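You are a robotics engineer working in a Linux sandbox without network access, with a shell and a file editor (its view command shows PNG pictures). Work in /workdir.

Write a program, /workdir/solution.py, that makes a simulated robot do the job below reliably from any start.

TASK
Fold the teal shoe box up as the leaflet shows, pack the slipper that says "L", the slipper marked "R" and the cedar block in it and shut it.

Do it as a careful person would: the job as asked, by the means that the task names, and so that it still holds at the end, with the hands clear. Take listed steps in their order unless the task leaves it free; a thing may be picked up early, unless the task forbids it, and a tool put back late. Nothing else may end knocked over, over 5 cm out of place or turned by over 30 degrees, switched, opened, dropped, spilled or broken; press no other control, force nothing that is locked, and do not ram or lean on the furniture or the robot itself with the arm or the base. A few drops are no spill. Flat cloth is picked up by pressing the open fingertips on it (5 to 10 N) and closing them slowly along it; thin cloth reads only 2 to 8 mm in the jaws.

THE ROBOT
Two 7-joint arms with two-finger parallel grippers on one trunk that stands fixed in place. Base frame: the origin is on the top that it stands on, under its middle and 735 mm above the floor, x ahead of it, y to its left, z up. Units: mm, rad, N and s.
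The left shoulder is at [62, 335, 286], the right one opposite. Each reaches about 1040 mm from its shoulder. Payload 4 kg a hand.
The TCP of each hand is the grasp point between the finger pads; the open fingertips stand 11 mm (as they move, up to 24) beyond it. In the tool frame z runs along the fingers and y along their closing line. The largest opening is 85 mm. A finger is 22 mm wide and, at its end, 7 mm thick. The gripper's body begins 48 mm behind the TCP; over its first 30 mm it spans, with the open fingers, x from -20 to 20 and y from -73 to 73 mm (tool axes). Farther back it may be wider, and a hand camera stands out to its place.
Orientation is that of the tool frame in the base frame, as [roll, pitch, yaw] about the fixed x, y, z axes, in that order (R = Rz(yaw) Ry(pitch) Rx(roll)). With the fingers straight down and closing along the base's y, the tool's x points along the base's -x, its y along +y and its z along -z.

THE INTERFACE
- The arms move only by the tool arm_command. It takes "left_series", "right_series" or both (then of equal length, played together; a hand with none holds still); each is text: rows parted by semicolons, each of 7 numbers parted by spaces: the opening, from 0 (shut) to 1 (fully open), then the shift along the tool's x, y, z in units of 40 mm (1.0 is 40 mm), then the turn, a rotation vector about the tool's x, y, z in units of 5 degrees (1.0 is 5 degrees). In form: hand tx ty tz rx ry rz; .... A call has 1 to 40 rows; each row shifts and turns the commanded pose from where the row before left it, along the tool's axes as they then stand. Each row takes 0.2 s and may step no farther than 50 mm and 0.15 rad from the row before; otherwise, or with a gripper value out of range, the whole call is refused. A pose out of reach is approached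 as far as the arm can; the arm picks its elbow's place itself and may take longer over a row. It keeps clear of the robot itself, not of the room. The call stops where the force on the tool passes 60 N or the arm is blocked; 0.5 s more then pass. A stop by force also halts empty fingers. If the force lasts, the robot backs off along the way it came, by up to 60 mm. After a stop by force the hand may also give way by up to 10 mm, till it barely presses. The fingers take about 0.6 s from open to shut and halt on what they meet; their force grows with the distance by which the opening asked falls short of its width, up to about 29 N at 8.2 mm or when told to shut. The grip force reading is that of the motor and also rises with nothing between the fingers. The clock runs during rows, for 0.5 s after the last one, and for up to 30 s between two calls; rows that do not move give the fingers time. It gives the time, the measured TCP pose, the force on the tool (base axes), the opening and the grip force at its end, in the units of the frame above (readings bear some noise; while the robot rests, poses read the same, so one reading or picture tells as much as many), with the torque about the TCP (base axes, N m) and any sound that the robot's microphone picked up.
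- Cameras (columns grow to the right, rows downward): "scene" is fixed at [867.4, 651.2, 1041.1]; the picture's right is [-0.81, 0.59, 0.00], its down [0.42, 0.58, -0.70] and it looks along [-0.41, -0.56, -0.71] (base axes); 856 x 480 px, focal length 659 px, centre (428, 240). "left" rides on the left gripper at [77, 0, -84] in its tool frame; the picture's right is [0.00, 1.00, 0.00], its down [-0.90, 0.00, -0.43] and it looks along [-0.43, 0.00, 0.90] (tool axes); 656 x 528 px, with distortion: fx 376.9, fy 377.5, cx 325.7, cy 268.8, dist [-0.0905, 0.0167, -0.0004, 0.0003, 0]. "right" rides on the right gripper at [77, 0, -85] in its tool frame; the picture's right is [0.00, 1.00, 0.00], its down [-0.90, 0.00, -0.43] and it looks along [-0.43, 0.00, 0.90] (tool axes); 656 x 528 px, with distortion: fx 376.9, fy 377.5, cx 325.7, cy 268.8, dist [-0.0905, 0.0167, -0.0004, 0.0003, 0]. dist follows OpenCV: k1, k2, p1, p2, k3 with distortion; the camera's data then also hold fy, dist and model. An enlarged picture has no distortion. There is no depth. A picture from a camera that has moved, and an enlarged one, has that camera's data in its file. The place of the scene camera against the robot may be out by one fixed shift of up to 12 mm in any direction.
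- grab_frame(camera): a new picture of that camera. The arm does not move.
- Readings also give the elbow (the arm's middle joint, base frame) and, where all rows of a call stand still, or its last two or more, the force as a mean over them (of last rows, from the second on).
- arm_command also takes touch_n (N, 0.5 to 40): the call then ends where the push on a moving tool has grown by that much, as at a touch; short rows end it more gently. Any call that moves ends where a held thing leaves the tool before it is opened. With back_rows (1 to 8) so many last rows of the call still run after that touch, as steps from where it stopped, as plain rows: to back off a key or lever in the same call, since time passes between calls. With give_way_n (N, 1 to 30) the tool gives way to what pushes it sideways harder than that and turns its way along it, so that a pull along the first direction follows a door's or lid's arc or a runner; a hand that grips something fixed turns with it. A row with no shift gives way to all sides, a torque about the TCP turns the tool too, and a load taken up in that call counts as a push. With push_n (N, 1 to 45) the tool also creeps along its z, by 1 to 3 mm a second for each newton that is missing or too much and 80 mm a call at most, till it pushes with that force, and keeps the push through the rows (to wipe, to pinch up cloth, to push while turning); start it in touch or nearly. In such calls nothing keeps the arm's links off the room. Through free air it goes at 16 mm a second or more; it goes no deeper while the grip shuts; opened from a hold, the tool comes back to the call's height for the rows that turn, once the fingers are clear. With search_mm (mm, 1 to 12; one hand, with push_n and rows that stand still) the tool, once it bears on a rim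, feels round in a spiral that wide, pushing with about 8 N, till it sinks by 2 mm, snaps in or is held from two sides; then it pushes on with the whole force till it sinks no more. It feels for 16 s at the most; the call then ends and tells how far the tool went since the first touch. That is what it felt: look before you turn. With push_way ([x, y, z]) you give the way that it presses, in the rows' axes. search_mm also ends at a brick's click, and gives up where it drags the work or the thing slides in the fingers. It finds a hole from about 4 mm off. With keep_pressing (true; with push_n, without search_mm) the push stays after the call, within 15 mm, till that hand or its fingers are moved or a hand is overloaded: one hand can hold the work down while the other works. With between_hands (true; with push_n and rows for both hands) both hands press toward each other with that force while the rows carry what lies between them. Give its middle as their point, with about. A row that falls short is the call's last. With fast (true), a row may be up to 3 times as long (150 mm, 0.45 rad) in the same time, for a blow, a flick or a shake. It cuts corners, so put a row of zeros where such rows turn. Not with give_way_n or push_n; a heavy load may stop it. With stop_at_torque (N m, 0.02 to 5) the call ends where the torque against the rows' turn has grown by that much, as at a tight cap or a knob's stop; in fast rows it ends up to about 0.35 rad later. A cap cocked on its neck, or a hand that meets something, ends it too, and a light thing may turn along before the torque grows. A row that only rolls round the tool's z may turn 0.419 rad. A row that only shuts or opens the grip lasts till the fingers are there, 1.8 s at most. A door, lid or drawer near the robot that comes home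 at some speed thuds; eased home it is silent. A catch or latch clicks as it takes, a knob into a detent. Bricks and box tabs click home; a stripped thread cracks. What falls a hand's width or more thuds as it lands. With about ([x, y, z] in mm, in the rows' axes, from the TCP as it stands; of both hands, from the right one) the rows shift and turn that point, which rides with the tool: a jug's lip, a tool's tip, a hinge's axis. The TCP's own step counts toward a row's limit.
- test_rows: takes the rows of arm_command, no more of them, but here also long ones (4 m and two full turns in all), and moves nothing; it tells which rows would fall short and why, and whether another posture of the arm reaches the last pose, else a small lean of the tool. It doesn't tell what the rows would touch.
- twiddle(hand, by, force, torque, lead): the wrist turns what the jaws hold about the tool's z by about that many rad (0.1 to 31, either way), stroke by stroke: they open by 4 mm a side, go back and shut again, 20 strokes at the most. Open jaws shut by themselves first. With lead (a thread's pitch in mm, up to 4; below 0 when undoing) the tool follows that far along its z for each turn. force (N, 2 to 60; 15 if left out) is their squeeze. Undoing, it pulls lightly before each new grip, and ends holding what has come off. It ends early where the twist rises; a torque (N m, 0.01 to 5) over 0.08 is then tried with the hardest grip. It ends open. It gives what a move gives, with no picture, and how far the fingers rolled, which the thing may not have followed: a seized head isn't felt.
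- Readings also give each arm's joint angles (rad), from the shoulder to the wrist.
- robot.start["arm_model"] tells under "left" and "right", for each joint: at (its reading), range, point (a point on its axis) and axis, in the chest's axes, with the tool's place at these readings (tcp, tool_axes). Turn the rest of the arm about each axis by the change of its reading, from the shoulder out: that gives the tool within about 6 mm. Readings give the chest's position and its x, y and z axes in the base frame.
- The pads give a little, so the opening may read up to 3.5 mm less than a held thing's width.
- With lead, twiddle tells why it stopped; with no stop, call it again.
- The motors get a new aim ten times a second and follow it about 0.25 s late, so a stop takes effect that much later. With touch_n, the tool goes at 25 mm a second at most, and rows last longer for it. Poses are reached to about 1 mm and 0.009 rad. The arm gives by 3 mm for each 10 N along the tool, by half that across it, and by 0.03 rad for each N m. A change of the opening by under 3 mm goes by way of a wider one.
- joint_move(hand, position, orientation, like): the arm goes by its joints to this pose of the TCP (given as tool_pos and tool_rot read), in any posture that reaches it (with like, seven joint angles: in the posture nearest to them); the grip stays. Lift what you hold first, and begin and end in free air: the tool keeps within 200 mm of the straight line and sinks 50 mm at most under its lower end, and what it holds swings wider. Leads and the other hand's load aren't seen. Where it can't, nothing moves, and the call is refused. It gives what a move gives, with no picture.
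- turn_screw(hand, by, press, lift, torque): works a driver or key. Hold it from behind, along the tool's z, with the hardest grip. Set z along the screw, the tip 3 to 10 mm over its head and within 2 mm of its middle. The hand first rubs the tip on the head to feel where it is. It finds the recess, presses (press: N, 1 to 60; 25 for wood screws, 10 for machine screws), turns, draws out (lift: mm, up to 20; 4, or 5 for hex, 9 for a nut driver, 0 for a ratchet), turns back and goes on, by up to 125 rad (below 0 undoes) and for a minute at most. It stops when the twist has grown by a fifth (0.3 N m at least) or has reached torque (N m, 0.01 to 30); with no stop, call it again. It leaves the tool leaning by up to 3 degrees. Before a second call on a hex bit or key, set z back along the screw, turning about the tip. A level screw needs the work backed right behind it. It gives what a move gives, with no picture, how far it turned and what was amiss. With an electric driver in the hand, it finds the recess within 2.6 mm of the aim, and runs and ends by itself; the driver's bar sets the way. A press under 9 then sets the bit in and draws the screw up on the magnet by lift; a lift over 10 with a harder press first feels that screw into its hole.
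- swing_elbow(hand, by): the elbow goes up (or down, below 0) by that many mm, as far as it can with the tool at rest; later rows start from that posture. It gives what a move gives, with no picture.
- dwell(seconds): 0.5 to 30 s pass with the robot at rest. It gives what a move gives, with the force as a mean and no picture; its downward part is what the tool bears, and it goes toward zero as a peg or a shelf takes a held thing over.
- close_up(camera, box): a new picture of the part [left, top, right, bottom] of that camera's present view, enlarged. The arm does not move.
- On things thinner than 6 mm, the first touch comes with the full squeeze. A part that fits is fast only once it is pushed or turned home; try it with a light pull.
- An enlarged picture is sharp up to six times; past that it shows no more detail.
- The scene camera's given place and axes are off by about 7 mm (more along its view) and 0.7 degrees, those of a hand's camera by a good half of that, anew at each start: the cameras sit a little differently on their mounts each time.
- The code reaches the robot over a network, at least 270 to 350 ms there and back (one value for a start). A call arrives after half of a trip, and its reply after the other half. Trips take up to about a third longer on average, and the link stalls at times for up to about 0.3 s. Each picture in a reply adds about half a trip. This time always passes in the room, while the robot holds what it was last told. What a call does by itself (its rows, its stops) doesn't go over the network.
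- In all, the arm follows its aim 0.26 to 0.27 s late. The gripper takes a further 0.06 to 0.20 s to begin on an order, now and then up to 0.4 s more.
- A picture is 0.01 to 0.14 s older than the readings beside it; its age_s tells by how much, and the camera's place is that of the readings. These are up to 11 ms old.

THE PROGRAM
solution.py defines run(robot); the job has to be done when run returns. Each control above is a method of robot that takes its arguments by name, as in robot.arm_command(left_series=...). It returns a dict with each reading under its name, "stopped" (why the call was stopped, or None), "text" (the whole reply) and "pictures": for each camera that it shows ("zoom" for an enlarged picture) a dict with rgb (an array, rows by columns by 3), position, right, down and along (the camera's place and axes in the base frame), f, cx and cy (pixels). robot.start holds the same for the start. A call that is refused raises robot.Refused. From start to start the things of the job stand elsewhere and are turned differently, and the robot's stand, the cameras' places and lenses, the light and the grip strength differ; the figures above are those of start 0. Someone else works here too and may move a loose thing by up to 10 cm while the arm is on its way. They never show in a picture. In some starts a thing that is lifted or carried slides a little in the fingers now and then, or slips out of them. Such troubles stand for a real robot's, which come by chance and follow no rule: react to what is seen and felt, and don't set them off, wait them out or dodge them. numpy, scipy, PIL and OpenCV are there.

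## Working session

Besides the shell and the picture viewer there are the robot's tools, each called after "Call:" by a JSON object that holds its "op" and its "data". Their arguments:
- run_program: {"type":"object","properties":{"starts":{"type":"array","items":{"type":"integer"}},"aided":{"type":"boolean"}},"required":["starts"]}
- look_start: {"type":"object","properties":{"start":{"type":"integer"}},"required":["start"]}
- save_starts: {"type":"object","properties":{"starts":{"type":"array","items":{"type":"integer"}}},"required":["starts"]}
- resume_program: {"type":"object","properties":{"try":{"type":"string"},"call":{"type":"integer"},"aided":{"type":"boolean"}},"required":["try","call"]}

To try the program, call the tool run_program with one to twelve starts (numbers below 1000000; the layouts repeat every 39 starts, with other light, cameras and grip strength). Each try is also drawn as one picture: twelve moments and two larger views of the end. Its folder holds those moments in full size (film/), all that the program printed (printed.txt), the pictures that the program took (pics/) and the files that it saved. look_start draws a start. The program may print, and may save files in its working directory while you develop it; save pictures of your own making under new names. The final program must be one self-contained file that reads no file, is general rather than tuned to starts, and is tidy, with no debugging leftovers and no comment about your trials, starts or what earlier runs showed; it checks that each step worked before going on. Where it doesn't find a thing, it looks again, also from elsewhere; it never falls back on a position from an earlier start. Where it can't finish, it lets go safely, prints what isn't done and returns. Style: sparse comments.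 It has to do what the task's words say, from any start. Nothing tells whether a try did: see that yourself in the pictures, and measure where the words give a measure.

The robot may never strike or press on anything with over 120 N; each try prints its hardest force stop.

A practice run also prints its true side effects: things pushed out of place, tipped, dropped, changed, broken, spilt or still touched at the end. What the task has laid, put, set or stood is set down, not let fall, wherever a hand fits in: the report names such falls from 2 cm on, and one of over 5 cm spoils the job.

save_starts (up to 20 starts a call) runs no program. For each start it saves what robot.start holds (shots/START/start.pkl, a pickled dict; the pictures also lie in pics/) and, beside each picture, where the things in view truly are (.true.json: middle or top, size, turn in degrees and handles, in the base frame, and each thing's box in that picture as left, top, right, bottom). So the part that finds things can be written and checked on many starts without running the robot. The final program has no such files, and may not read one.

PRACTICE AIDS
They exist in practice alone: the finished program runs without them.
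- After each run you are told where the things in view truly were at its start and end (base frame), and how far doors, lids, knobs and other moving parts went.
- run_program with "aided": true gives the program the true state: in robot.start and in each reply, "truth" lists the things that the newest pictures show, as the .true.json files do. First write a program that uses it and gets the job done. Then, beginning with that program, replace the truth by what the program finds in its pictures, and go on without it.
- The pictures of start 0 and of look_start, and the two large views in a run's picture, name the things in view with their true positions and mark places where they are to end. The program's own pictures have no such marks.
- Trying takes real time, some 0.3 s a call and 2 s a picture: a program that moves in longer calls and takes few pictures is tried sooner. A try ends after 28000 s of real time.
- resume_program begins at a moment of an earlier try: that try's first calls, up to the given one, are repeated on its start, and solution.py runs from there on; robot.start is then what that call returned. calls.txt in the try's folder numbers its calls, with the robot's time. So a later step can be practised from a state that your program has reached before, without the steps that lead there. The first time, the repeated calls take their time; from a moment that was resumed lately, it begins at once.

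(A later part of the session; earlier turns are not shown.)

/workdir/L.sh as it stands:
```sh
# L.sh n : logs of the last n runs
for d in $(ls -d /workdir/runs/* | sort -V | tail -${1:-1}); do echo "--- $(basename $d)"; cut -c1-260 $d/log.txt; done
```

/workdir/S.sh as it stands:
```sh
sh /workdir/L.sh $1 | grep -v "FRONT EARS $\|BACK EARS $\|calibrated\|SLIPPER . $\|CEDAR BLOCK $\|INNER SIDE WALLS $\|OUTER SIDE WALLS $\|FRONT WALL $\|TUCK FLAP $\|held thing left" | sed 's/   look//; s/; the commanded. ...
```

```bash
cd /workdir; cat /tmp/F.txt; sh S.sh 4 | sed 's/ (\([-0-9.,]*\)) err/ err/' | grep -v "be+=8[6-9]/8[6-9] be-=8[6-9]/8[6-9]$\|fe[+-]=8[6-8]/8[6-8]$\|edge 433\|survey\|things L"
```

```text
9 (295,-249,29) ->(345,-195,4) ->(375,-120,9) ->(335,-30,0) j2 cpu21 y-591
10 (273,-207,-19) ->(345,-225,5) ->(395,-150,4) ->(345,-105,0) ->(335,-135,5) j2 cpu44 y-638
11 (313,-247,-18) ->(365,-120,5) ->(315,0,5) j1 cpu17 y-619
12 (318,-258,9) ->(365,-90,10) ->(335,-135,4) j2 cpu16 y-640
13 (281,-198,51) ->(345,-225,0) ->(395,-135,0) ->(335,-105,4) sl0.13 j1 cpu41 y-606
15 (305,-294,-13) ->(345,-240,-10) ->(405,-150,-15) ->(345,-135,0) ->(335,-135,5) j0 cpu45 y-659
16 (365,-222,20) ->(355,-255,0) ->(405,-150,-5) ->(355,-135,5) ->(335,-150,4) sl0.14 j2 cpu45 y-636
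19 (294,-143,-5) ->(375,-135,4) ->(345,0,0) sl0.14 j3 cpu18 y-554
20 (246,-138,19) ->(385,-150,0) ->(345,-15,0) sl0.14 j1 cpu22 y-596
22 (258,83,20) ->(345,30,0) ->(365,105,-9) ->(335,-75,5) j4 cpu26 y-416
23 (279,217,-3) ->(345,30,0) ->(365,105,-9) ->(335,-74,4) sl0.14 j4 cpu25 y-436
24 (286,60,-20) ->(345,30,0) ->(365,105,-9) ->(335,-75,4) sl0.14 j4 cpu20 y-435
25 (325,164,1) ->(365,105,-10) sR0.14 ->(335,-75,4) sl0.14 j2 cpu17 y-430
26 (326,125,-16) ->(365,105,-10) ->(335,-74,4) j4 cpu17 y-415
27 (326,-142,-6) iw0.13 ow0.14 ->(365,-105,9) sR0.12 ->(345,0,0) sl0.14 j3 cpu17 y-580
28 (294,-246,-15) ->(355,-210,-5) ->(395,-135,0) ->(345,-105,0) ->(335,-135,5) j2 cpu43 y-676
29 (319,-151,10) ->(375,-150,4) ->(315,0,4) j1 cpu17 y-568
30 (354,-176,28) ->(345,-210,0) ->(375,-120,10) ->(335,-120,5) j2 cpu23 y-591
31 (377,-202,-14) ->(345,-270,-4) ->(405,-165,-4) ->(345,-150,5) ->(335,-135,4) j1 cpu44 y-605
32 (300,171,1) ->(345,30,0) ->(365,105,-10) ->(335,-75,5) sl0.14 j5 cpu26 y-435
33 (270,160,14) ->(345,30,0) ->(365,105,-10) ->(335,-74,5) sl0.14 j5 cpu26 y-434
34 (331,-258,28) ->(355,-240,-5) ->(395,-150,4) ->(345,-120,0) ->(335,-135,5) j1 cpu45 y-620
35 (329,-294,-21) ->(355,-225,-10) ->(395,-135,5) ->(345,-150,0) ->(335,-150,4) sl0.14 j3 cpu44 y-601
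37 (321,-252,24) ->(365,-120,4) ->(315,-30,5) j2 cpu18 y-547
--- 049_start2
#39 s0.98 err(-0.2,0.2,-0.2) front=89/89 fe+=-41/-40 fe-=-41/-40
#43 SHIFT to (345,30,-0.0)
#56 s0.98 err(-0.7,-0.5,-0.1)
#97 SHIFT to (345,30,0.0)
#108 s1.00 err(-0.1,-0.7,0.0)
#122 s1.00 err(-0.5,-0.3,0.3) t+=81/81 i+=9/10 t-=81/78 i-=9/11
#139 s1.00 err(-0.3,0.6,0.4) o+=15/17 t+=72/72 i+=7/6
#156 s1.00 err(-0.9,0.5,-0.4) o-=14/16 t-=73/71 i-=8/8
#156 SHIFT to (365,105,-10.0)
#167 s0.99 err(-0.9,-0.5,0.2)
#167 374s BACK AND SIDE WALLS 
#194 PRINT back and side walls: the side wall did not fold over the ears @act:1384,roll:1423
#205 s0.93 err(-0.2,-0.8,0.3) lid=-4/0 o+=31/38 t+=-35/82 i+=155/22 i-=4/8
#205 SHIFT to (365,105,-10.0)
#216 s0.96 err(-0.1,-1.7,-0.4) o+=42/38
#216 477s BACK AND SIDE WALLS 1
#263 >> act,seat heard: click, click
#289 >> act,seat heard: click, click
#296 s0.89 err(-1.7,-0.9,0.2) back=4/0 flap=-7/0 fe+=90/90 o+=90/90 t+=90/94 i+=90/86 w+=-10/0 fe-=90/90 o-=90/90 t-=90/92 i-=90/88 w-=-9/1
#296 665s BACK AND SIDE WALLS 2
#308 s0.92 err(-1.4,-0.6,0.1)
#308 690s BACK AND SIDE WALLS 3
#320 s0.93 err(-0.6,-0.3,-0.1) t-=90/94 i-=90/86
#324 PRINT Stopped at: back and side walls. Not done: back and side walls, slipper L, slipper R, cedar block, tuck flap, shutting the lid. @carry_out:1735
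#324 end 726s cpu 26
--- 049_start7
#39 s0.98 err(1.5,-0.5,0.4) front=90/89 fe+=-41/-39 fe-=-39/-39
#97 s0.95 err(1.4,-0.7,0.4) t+=80/81 i+=8/6 t-=80/82 i-=8/6
#114 s0.99 err(1.6,-0.8,0.3) o+=14/17 t+=72/73 i+=7/4
#131 s0.99 err(1.9,-0.1,0.6) o-=15/17 t-=73/75 i-=7/3
#131 SHIFT to (405,-135,5.0)
#143 s0.98 err(1.2,-0.7,0.5)
#143 325s BACK AND SIDE WALLS 
#195 >> act,leave_ear,grip heard: click, click
#215 s0.97 err(0.1,-0.7,-0.3) back=84/85 fe+=90/90 be+=90/90 o+=90/90 t+=90/93 i+=90/86 fe-=90/90 be-=90/90 o-=89/90 t-=90/92 i-=90/89
#218 s0.96 err(0.2,-0.8,-0.0) in 0 0
#218 SHIFT to (335,-135,5.0)
#229 s0.95 err(0.4,-0.3,0.3) front=86/90 flap=4/0 in 0 0
#244 s0.97 err(0.2,-0.3,0.3) in 4158 0
#258 s0.95 err(0.1,-0.4,0.3) in 9539 0
#273 s0.97 err(0.6,-0.2,0.4) in 8163 1503
#290 s0.97 err(1.1,-0.3,0.4) back=86/87 flap=33/33
#290 656s SHUTTING THE LID 
#331 s0.79 err(3.2,0.2,0.1) back=86/89 lid=93/93 flap=88/87 t+=90/95 w+=90/89 w-=90/88
#331 PRINT The box is folded, packed and shut. 
#331 end 747s cpu 14
--- 049_start19
#41 s0.98 err(-1.2,-1.0,0.6) front=90/90 fe+=-42/-41 fe-=-41/-41
#45 SHIFT to (385,-135,-0.0)
#57 s0.99 err(-1.1,-1.3,0.1)
#110 s0.99 err(-0.8,-1.1,-0.2) front=88/88 t+=80/82 i+=9/6 t-=80/82 i-=8/5
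#127 s0.96 err(-1.0,-1.0,-0.1) o+=15/16 t+=74/76 i+=8/4
#144 s0.99 err(-1.9,-1.3,-0.0) o-=15/15 t-=72/75
#144 330s BACK AND SIDE WALLS 
#192 >> act,seat heard: click, click
#199 s0.98 err(-1.2,-0.4,-0.1) back=83/86 fe+=90/90 be+=90/90 o+=90/90 t+=90/95 i+=90/86 fe-=90/90 be-=90/90 o-=90/90 t-=90/95 i-=90/86
#202 s0.98 err(-2.4,-0.4,-0.1) in 0 0
#217 s0.98 err(-2.3,-0.7,-0.1) in 4216 0
#223 PRINT slipper R: a hand met something on its way down @act:1506,lower:859
#231 s0.98 err(-2.2,-0.5,-0.1) in 4243 0
#234 things R(283,279,118.8) e(0,-0,-2) k(247,399,-159.4) e(-2,1,-179)
#234 542s SLIPPER R 1
#249 s0.98 err(-2.5,-0.5,-0.1) in 9461 0
#249 SHIFT to (345,-30,-0.0)
#260 s0.96 err(-2.8,-0.8,-0.2) in 9331 0
#276 s0.97 err(-2.0,-0.6,0.5) in 8292 1503
#293 s0.96 err(-2.4,-0.7,-0.4) flap=33/33
#293 674s SHUTTING THE LID 
#334 s0.87 err(-1.0,-1.0,0.2) back=86/88 lid=93/94 flap=88/85 w+=90/88 w-=90/88
#334 PRINT The box is folded, packed and shut. 
#334 end 767s cpu 18
--- 049_start24
#41 s0.99 err(1.0,1.0,0.1) front=89/89 fe+=-40/-40 fe-=-40/-40
#90 SHIFT to (345,30,-0.0)
#102 s0.99 err(1.1,-0.0,0.5)
#116 s1.00 err(0.7,-0.5,0.3) front=89/88 t+=81/80 i+=9/9 t-=80/82 i-=8/5
#133 s1.00 err(0.2,0.6,-0.1) o+=11/14 t+=75/77 i+=10/6
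#150 s0.97 err(0.3,-0.1,-0.2) o-=13/15 t-=72/75 i-=8/3
#150 SHIFT to (365,105,-10.0)
#161 s0.96 err(0.5,0.3,0.1) front=91/90
#161 367s BACK AND SIDE WALLS 
#190 >> act,seat heard: click, click
#204 >> act,seat heard: click, click
#212 s0.93 err(0.1,-0.2,-0.3) front=89/88 back=84/90 fe+=90/90 be+=90/90 o+=90/90 t+=90/95 i+=90/85 fe-=90/90 be-=90/90 o-=90/90 t-=90/95 i-=90/85
#215 s0.91 err(-0.7,-0.3,-0.2) flap=4/0 in 0 0
#229 s0.90 err(-0.7,0.0,-0.1) back=86/86 in 4223 0
#245 s0.94 err(-1.1,-0.2,0.7) in 9574 0
#259 s0.93 err(-1.0,0.5,0.7) in 8358 1531
#276 s0.92 err(-0.5,0.3,0.1) lid=1/2 flap=35/34
#276 637s SHUTTING THE LID 
#320 s0.92 err(0.0,0.1,0.0) lid=93/95 flap=88/84 w+=90/89 w-=90/89
#320 PRINT The box is folded, packed and shut. 
#320 end 736s cpu 16
```

```bash
cd /workdir && ls && wc -l src/*
```

```text
F.sh
L.sh
S.sh
T.sh
chk.py
dev
ed.py
fake.py
fitk.py
last.sh
mk.py
mont.py
off.py
old
pics
rect.py
replay.py
runs
shots
solution.py
src
start0
tab.py
top.py
  162 src/a_core.py
  192 src/b_arm.py
   98 src/c_blank.py
  172 src/d_see.py
  150 src/e_plan.py
  278 src/f_bench.py
  638 src/g_steps.py
   75 src/h_main.py
 1765 total
```

```bash
cd /workdir && cat src/a_core.py src/b_arm.py src/c_blank.py
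```

```text
"""Folds the shoe box, packs the two slippers and the cedar block, and shuts the lid."""
import itertools
import re
from collections import namedtuple
from functools import cached_property

import cv2
import numpy as np
from scipy.ndimage import map_coordinates
from scipy.optimize import least_squares
from scipy.spatial.distance import cdist
from scipy.spatial.transform import Rotation

EX, EY, EZ = np.eye(3)
HANDS = ('left', 'right')
SIDES = (1, -1)
STROKE = 85.0

Pose = namedtuple('Pose', 'p R gap')


class Failed(Exception):
    pass


# ---------------------------------------------------------------- geometry

def vec(*values):
    return np.array(values, float)


def unit(v):
    return np.asarray(v, float) / np.linalg.norm(v)


def cos(deg):
    return np.cos(np.radians(deg))


def sin(deg):
    return np.sin(np.radians(deg))


def bearing(v):
    return float(np.degrees(np.arctan2(v[1], v[0])))


def wrap(deg):
    return (deg + 180) % 360 - 180


def turn(axis, deg):
    x, y, z = axis
    cross = np.array([[0, -z, y], [z, 0, -x], [-y, x, 0]])
    return np.eye(3) + sin(deg) * cross + (1 - cos(deg)) * (cross @ cross)


def rotvec(R):
    return Rotation.from_matrix(R).as_rotvec()


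def other(hand):
    return HANDS[hand == 'left']


def hand_at(side):
    return HANDS[side < 0]


def tip_length(gap):
    return np.interp(gap, np.linspace(0, STROKE, 5), [24.5, 24.3, 22.3, 18, 11])


def attitude(camera, lean=0, toward=0):
    """Fingers down with the camera at that bearing, then the wrist leant toward another bearing."""
    return turn(turn(EZ, toward) @ EY, lean) @ turn(EZ, camera) @ np.diag([1.0, -1, -1])


def tip_at(point, R, gap=0, offset=(0, 0, 0)):
    """The pose that puts the fingertips' middle, or a point offset from it, on this point."""
    return Pose(point - R @ (offset + EZ * tip_length(gap)), R, gap)


def tip_of(pose):
    return pose.p + pose.R[:, 2] * tip_length(pose.gap)


def moved(pose, by=(0, 0, 0), gap=None):
    return Pose(pose.p + by, pose.R, pose.gap if gap is None else gap)


def raised(pose, height):
    return moved(pose, EZ * (height - tip_of(pose)[2]))


def above(pose, height):
    return raised(pose, max(height, tip_of(pose)[2]))


def drawn_back(pose, by, gap=None):
    return moved(pose, -by * pose.R[:, 2], gap)


def swung(pose, pivot, deg):
    R = turn(EY, deg)
    return Pose(pivot + R @ (pose.p - pivot), R @ pose.R, pose.gap)


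def steps_between(a, b, step, swing):
    angle = np.arccos(np.clip(((a.R * b.R).sum() - 1) / 2, -1, 1))
    far = max(np.linalg.norm(b.p - a.p) / step, angle / swing)
    return max(1, int(np.ceil(far - 1e-6)))


def blend(a, b, n):
    spin = rotvec(a.R.T @ b.R)
    return [Pose(a.p + (b.p - a.p) * t, a.R @ Rotation.from_rotvec(spin * t).as_matrix(), b.gap)
            for t in np.arange(1, n + 1) / n]


def densify(path, step, swing):
    return path[:1] + [pose for a, b in zip(path, path[1:]) for pose in blend(a, b, steps_between(a, b, step, swing))]


def sketch(path):
    """The path in a few evenly spread poses."""
    kept = path[:1]
    for pose in densify(path, 30, 0.12):
        if steps_between(kept[-1], pose, 45, 0.2) > 1:
            kept.append(pose)
    return kept + path[-1:]


class Place:
    """Where a thing stands on the table; maps its own frame to the base frame."""

    def __init__(self, x, y, angle, z=0):
        self.c, self.angle, self.R = vec(x, y, z), float(angle), turn(EZ, angle)

    def __call__(self, what):
        if isinstance(what, Pose):
            return Pose(self(what.p), self.R @ what.R, what.gap)
        if isinstance(what, list):
            return [self(item) for item in what]
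        return what @ self.R.T + self.c

    def local(self, what):
        if isinstance(what, Pose):
            return Pose(self.local(what.p), self.R.T @ what.R, what.gap)
        return (what - self.c) @ self.R

    def apart(self, place):
        return np.linalg.norm(place.c - self.c) + 2 * abs(wrap(place.angle - self.angle))

    def toward(self, place, share):
        x, y, _ = self.c + share * (place.c - self.c)
        return Place(x, y, self.angle + share * wrap(place.angle - self.angle))


WORLD = Place(0, 0, 0)


# ---------------------------------------------------------------- arms

# Balls (x, y, z, radius) in the tool frame that cover the hand, its camera and the wrist.
HAND_BALLS = np.array([
    [0, 0, -112, 46], [70, 0, -100, 30], [0, 38, -66, 25], [0, -38, -66, 25],
    [0, 0, -170, 45], [0, 0, -240, 45], [0, 0, -309, 55],
    [0, 20, -40, 20], [0, -20, -40, 20], [0, 0, -12, 15], [0, 0, 12, 13]], float)
LINK_RADII = vec(55, 62, 72, 58, 48, 48, 48)
RADII = np.r_[LINK_RADII, HAND_BALLS[:, 3]]
BULKY = len(RADII) - 4
WRIST = 309.5
ROWS = 40
POST = np.array([[0, 0, z, 55 if z < 120 else 25] for z in range(30, 900, 30)], float)
COLUMNS = np.array([[60, 330 * s, z, 50] for s in SIDES for z in range(20, 300, 45)], float)
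FIXTURES = np.vstack([POST, COLUMNS])
FEET, FOOT_RADIUS = FIXTURES[FIXTURES[:, 2] < 40, :2], 50


class Arm:
    """Kinematics of one arm, worked out for many postures at once."""

    def __init__(self, start, hand):
        model, chest = start['arm_model'][hand], np.array(start['chest position'])
        self.at, self.range = np.array(model['at']), np.array(model['range'])
        self.points = np.array(model['point']) + chest
        self.axes = np.array([unit(a) for a in model['axis']])
        self.cross = np.array([np.cross(np.eye(3), a) for a in self.axes])
        self.tcp = np.array(model['tcp']) + chest
        self.tool = Rotation.from_matrix(np.array(model['tool_axes']).T).as_matrix()
        self.shoulder = vec(*self.points[0, :2], self.points[1, 2])

    def forward(self, q):
        d = (q - self.at)[:, :, None, None]
        joints = np.eye(3) + np.sin(d) * self.cross + (1 - np.cos(d)) * (self.cross @ self.cross)
        R, shift = np.eye(3), np.zeros(3)
        points, axes = np.empty((2, len(q), 7, 3))
        for i in range(7):
            points[:, i], axes[:, i] = R @ self.points[i] + shift, R @ self.axes[i]
            R = R @ joints[:, i]
            shift = points[:, i] - R @ self.points[i]
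        return R @ self.tcp + shift, R @ self.tool, points, axes

    def inverse(self, q, p, R, rounds):
        for _ in range(rounds):
            tcp, tool, points, axes = self.forward(q)
            twist = 0.5 * np.cross(tool, R, axis=1).sum(2)
            error = np.hstack([(p - tcp) / 300, twist])
            J = np.concatenate([np.cross(axes, tcp[:, None] - points) / 300, axes], 2)
            step = (J @ np.linalg.solve(J.transpose(0, 2, 1) @ J + 1e-4 * np.eye(6), error[..., None]))[..., 0]
            q = q + step / np.maximum(1, np.abs(step).max(1, keepdims=True) / 0.4)
        return q, np.abs(error).max(1)

    def balls(self, q):
        tcp, tool, points, _ = self.forward(q)
        shoulder, elbow, wrist = points[:, [1]], points[:, [3]], points[:, [5]]
        upper = shoulder + (elbow - shoulder) * vec(0.55, 0.78, 1)[:, None]
        lower = elbow + (wrist - elbow) * vec(0.2, 0.4, 0.6, 0.8)[:, None]
        centres = np.concatenate([upper, lower, tcp[:, None] + HAND_BALLS[:, :3] @ tool.transpose(0, 2, 1)], 1)
        return np.dstack([centres, np.tile(RADII, (len(q), 1))])

    def in_reach(self, path):
        far = [np.linalg.norm(pose.p - WRIST * pose.R[:, 2] - self.shoulder) for pose in path]
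        return min(far) > 250 and max(far) < 730

    def follow(self, q, paths):
        """For each start posture and path: its slack to the joint limits (rad), its balls and its last posture."""
        slack, balls = np.full(len(q), 9.0), []
        for i in range(max(map(len, paths))):
            poses = [path[min(i, len(path) - 1)] for path in paths]
            q, error = self.inverse(q, np.array([a.p for a in poses]), np.array([a.R for a in poses]), 4)
            balls.append(self.balls(q))
            room = np.minimum(q - self.range[:, 0], self.range[:, 1] - q)
            room[:, 3] = np.minimum(2 * room[:, 3], 0.6 * (q[:, 3] - 0.2))
            elbow = (balls[-1][:, 2, 2] - 250) / 400
            slack = np.minimum.reduce([slack, room.min(1), elbow, np.where(error > 0.01, -1, 9)])
        return slack, np.stack(balls, 1), q

    def postures(self, paths):
        """The best elbow-up posture to begin each path in, with its slack and its balls."""
        seeds = []
        for path, swivel in itertools.product(paths, (0, -0.6, 0.6)):
            reach = path[0].p - WRIST * path[0].R[:, 2] - self.shoulder
            seeds.append([np.radians(bearing(reach)) * self.axes[0, 2] + 0.8 * swivel, 0.5, swivel, 1.7, 0, 0.9, 0])
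        q, tries = np.array(seeds), [path for path in paths for _ in range(3)]
        p, R = np.array([path[0].p for path in tries]), np.array([path[0].R for path in tries])
        off = self.forward(q)[1].transpose(0, 2, 1) @ R
        q[:, 6] = np.arctan2(off[:, 1, 0] - off[:, 0, 1], off[:, 0, 0] + off[:, 1, 1]) * (self.axes[6] @ self.tool[:, 2])
        q = (self.inverse(q, p, R, 12)[0] + np.pi) % (2 * np.pi) - np.pi
        slack, balls, _ = self.follow(q, tries)
        merit = np.minimum(slack, 0.4) + balls[:, 0, 2, 2] / 2000
        best = merit.reshape(-1, 3).argmax(1) + 3 * np.arange(len(paths))
        return q[best], slack[best], balls[best]


def clearance(balls, others):
    """Least gap between two sets of balls."""
    a, b = balls.reshape(-1, 4), others.reshape(-1, 4)
    return (cdist(a[:, :3], b[:, :3]) - a[:, 3:] - b[:, 3]).min()


class Rig:
    """Moves the arms through absolute poses and keeps the latest readings."""

    def __init__(self, robot):
        self.robot = robot
        self.arm = {hand: Arm(robot.start, hand) for hand in HANDS}
        self.pose, self.force, self.joints, self.clicks = {}, {}, {}, 0
        self.read(robot.start)
        self.aim = {hand: moved(pose, gap=min(pose.gap, STROKE)) for hand, pose in self.pose.items()}
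        self.unsure = set()

    def read(self, reply):
        for hand in HANDS:
            R = Rotation.from_euler('xyz', reply[hand + '_tool_rot']).as_matrix()
            self.pose[hand] = Pose(vec(*reply[hand + '_tool_pos']), R, reply[hand + '_width'])
            self.force[hand] = vec(*reply[hand + '_contact_force'])
            self.joints[hand] = vec(*reply[hand + '_joint angles'])
        self.clicks += sum(sounds.count('click') for sounds in re.findall('heard:.*', reply.get('text', '')))
        return reply

    def balls(self, hand):
        return self.arm[hand].balls(self.joints[hand][None])[0]

    def tip(self, hand):
        return tip_of(self.pose[hand])

    def play(self, paths, step=40, swing=0.13, carrying=False, **options):
        """Runs each hand through its poses, in step with the other; returns why it stopped short, or None."""
        rows = {hand: [self.aim[hand]] for hand in paths}
        for i in range(max(map(len, paths.values()))):
            goal = {hand: path[min(i, len(path) - 1)] for hand, path in paths.items()}
            n = max(steps_between(rows[hand][-1], goal[hand], step, swing) for hand in paths)
            for hand in paths:
                rows[hand] += blend(rows[hand][-1], goal[hand], n)
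        count = max(map(len, rows.values())) - 1
        series = {hand + '_series': '; '.join(map(self.row, poses, poses[1:ROWS + 1])) for hand, poses in rows.items()}
        reply = self.read(self.robot.arm_command(**series, **options))
        stopped = '; '.join(re.findall('.*out of reach.*', reply['text'])) or reply['stopped']
        at_row = re.search(r'row (\d+)', stopped or '')
        done = min(int(at_row.group(1)) if at_row else ROWS, count)
        for hand in paths:
            self.aim[hand] = self.aim_after(hand, rows[hand][done], stopped, options)
        if stopped and (carrying or 'left the tool' not in stopped):
            return stopped
        if done == count and not stopped:
            return None
        return self.play({hand: poses[done + (not stopped):] for hand, poses in rows.items()}, step, swing, carrying, **options)

    @staticmethod
    def row(a, b):
        values = [np.clip(b.gap / STROKE, 0, 1), *(a.R.T @ (b.p - a.p) / 40), *(np.degrees(rotvec(a.R.T @ b.R)) / 5)]
        return ' '.join(f'{v:.5f}' for v in values)

    def aim_after(self, hand, asked, stopped, options):
        """The pose that the next rows count from; in free air it is drawn toward the measured one."""
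        pose = self.pose[hand]
        if stopped or 'push_n' in options:
            self.unsure.add(hand)
        if stopped:
            return moved(pose, gap=asked.gap)
        if 'push_n' in options:
            way = asked.R @ options['push_way']
            give = 0.15 * (1 + options['push_way'][2] ** 2) * max(0, -self.force[hand] @ way)
            return moved(asked, way * ((pose.p - asked.p) @ way + give))
        free = np.linalg.norm(self.force[hand]) < 2.5 and np.linalg.norm(pose.p - asked.p) < 15
        return moved(asked, 0.35 * free * (pose.p - asked.p))

    def move(self, hand, *path, **options):
        return self.play({hand: list(path)}, **options)

    def grip(self, gap, *hands):
        """Sets the openings and returns the narrowest that came of it."""
        self.play({hand: [moved(self.aim[hand], gap=gap)] * 2 for hand in hands})
        return min(self.pose[hand].gap for hand in hands)

    def push(self, hand, way, newtons, path=None, keep=False):
        way = [float(v) for v in self.aim[hand].R.T @ way]
        return self.move(hand, *(path or [self.aim[hand]] * 5), push_n=newtons, push_way=way, keep_pressing=keep)

    def jump(self, hand, pose, posture):
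        """Goes to the pose by the joints; returns whether it got there."""
        try:
            reply = self.robot.joint_move(hand=hand, position=pose.p.tolist(), like=posture.tolist(),
                                          orientation=Rotation.from_matrix(pose.R).as_euler('xyz').tolist())
        except self.robot.Refused:
            return False
        stopped = self.read(reply)['stopped']
        self.unsure.discard(hand)
        self.aim[hand] = self.aim_after(hand, moved(pose, gap=self.aim[hand].gap), stopped, {})
        return not stopped


# ---------------------------------------------------------------- the blank

# The box's frame: x toward the front wall, z up. Each panel has its parent, a point on its crease,
# the way it lies from that crease when flat, and its outline. Folding the box up turns each by +90 degrees.
HALF_DEPTH, HALF_WIDTH, HEIGHT, CARD = 74.0, 108.0, 73.0, 3.0
EAR_CREASE, WING_CREASE, LID_DEPTH, FLAP_DEPTH = 105.0, 97.5, 145.0, 70.0
Panel = namedtuple('Panel', 'parent pivot axis outline')


def mirrored(half):
    return half + [(x, -y) for x, y in half[::-1]]


def at_height(outline, z):
    return np.array([(x, y, z) for x, y in outline], float)


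def cut_blank():
    panels = {
        'base': (None, (0, 0), (1, 0), mirrored([(74, 108), (-74, 108)])),
        'front': ('base', (74, 0), (1, 0), mirrored([(136, 2), (139, 8), (147, 11), (147, 106), (74, 106)])),
        'back': ('base', (-74, 0), (-1, 0), mirrored([(-74, 106), (-147, 106)])),
        'lid': ('back', (-147, 0), (-1, 0), mirrored([(-147, 99), (-292, 99)])),
        'flap': ('lid', (-292, 0), (-1, 0), mirrored([(-292, 93), (-342, 93), (-356, 87), (-362, 73)]))}
    ear = [(144, 105), (141, 150), (127, 175), (81, 175), (77, 171), (77, 105)]
    for s in SIDES:
        for name, parent, crease, outline in (
                ('front ear', 'front', 105, ear),
                ('back ear', 'back', 105, [(-x, y) for x, y in ear[::-1]]),
                ('outer', 'base', 108, [(75, 108), (75, 181), (-75, 181), (-75, 108)]),
                ('top', ('outer', s), 181, [(71, 181), (71, 188), (-71, 188), (-71, 181)]),
                ('inner', ('top', s), 188, [(70.5, 188), (68, 260), (53, 260), (52, 263), (26, 263), (25, 260), (-25, 260),
                                            (-26, 263), (-52, 263), (-53, 260), (-68, 260), (-70.5, 188)]),
                ('wing', 'lid', 97.5, [(-149, 97.5), (-155, 118), (-165, 130), (-178, 141), (-212, 161), (-263, 161),
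                                       (-285, 100), (-285, 97.5)])):
            panels[name, s] = (parent, (0, s * crease), (0, s), [(x, s * y) for x, y in outline][::s])
    return {name: Panel(parent, vec(*pivot, CARD / 2), np.cross(vec(*way, 0), EZ), at_height(outline, CARD / 2))
            for name, (parent, pivot, way, outline) in panels.items()}


PANELS = cut_blank()


def fold(angles):
    """Each panel's rotation and shift in the box's frame at these crease angles."""
    frames = {'base': (np.eye(3), np.zeros(3))}
    for name, panel in PANELS.items():
        if panel.parent:
            R, shift = frames[panel.parent]
            own = R @ turn(panel.axis, angles.get(name, 0))
            frames[name] = own, shift + (R - own) @ panel.pivot
    return frames


def outlines(angles):
    return [PANELS[name].outline @ R.T + shift for name, (R, shift) in fold(angles).items()]


def edge_weights(faces, spacing):
    """The matrix that turns the faces' corners into points along their edges, and the face of each point."""
    rows, owners, first = [], [], 0
    corners = np.eye(sum(map(len, faces)))
    for k, face in enumerate(faces):
        for i, j in enumerate(np.roll(range(len(face)), -1)):
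            n = int(np.linalg.norm(face[j] - face[i]) / spacing) + 1
            t = (np.arange(n)[:, None] + 0.5) / n
            rows.append((1 - t) * corners[first + i] + t * corners[first + j])
            owners += [k] * n
        first += len(face)
    return np.vstack(rows), np.array(owners)


def scatter(faces):
    """Points on the edges of the faces and within them."""
    weights, owners = edge_weights(faces, 35)
    edge = weights @ np.vstack(faces)
    middles = np.array([face.mean(0) for face in faces])
    return np.vstack([*faces, edge, (edge + middles[owners])[::3] / 2, middles])


def slipper_faces():
    sole = mirrored([(76, 5), (74, 14), (69, 22), (58, 28), (40, 30), (15, 28), (2, 23), (-10, 19), (-55, 20),
                     (-66, 17), (-73, 10), (-76, 3)])
    arch = [(32, 0.2), (31, 0.55), (20, 0.88), (0, 1), (-20, 0.88), (-31, 0.55), (-32, 0.2)]
    strap = [np.array([(20, y, 33 * z), (51, y, 25 * z), (51, v, 25 * w), (20, v, 33 * w)])
             for (y, z), (v, w) in zip(arch, arch[1:])]
    return [at_height(sole, 5)] + strap


def block_faces():
    low, high = (at_height(mirrored([(30, 15), (-30, 15)]), z) for z in (1, 16))
    return [high] + [np.array([low[i - 1], low[i], high[i], high[i - 1]]) for i in range(4)]


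Shape = namedtuple('Shape', 'colour faces')
BLANK, SLIPPER, BLOCK = Shape('teal', outlines({})), Shape('black', slipper_faces()), Shape('cedar', block_faces())
```

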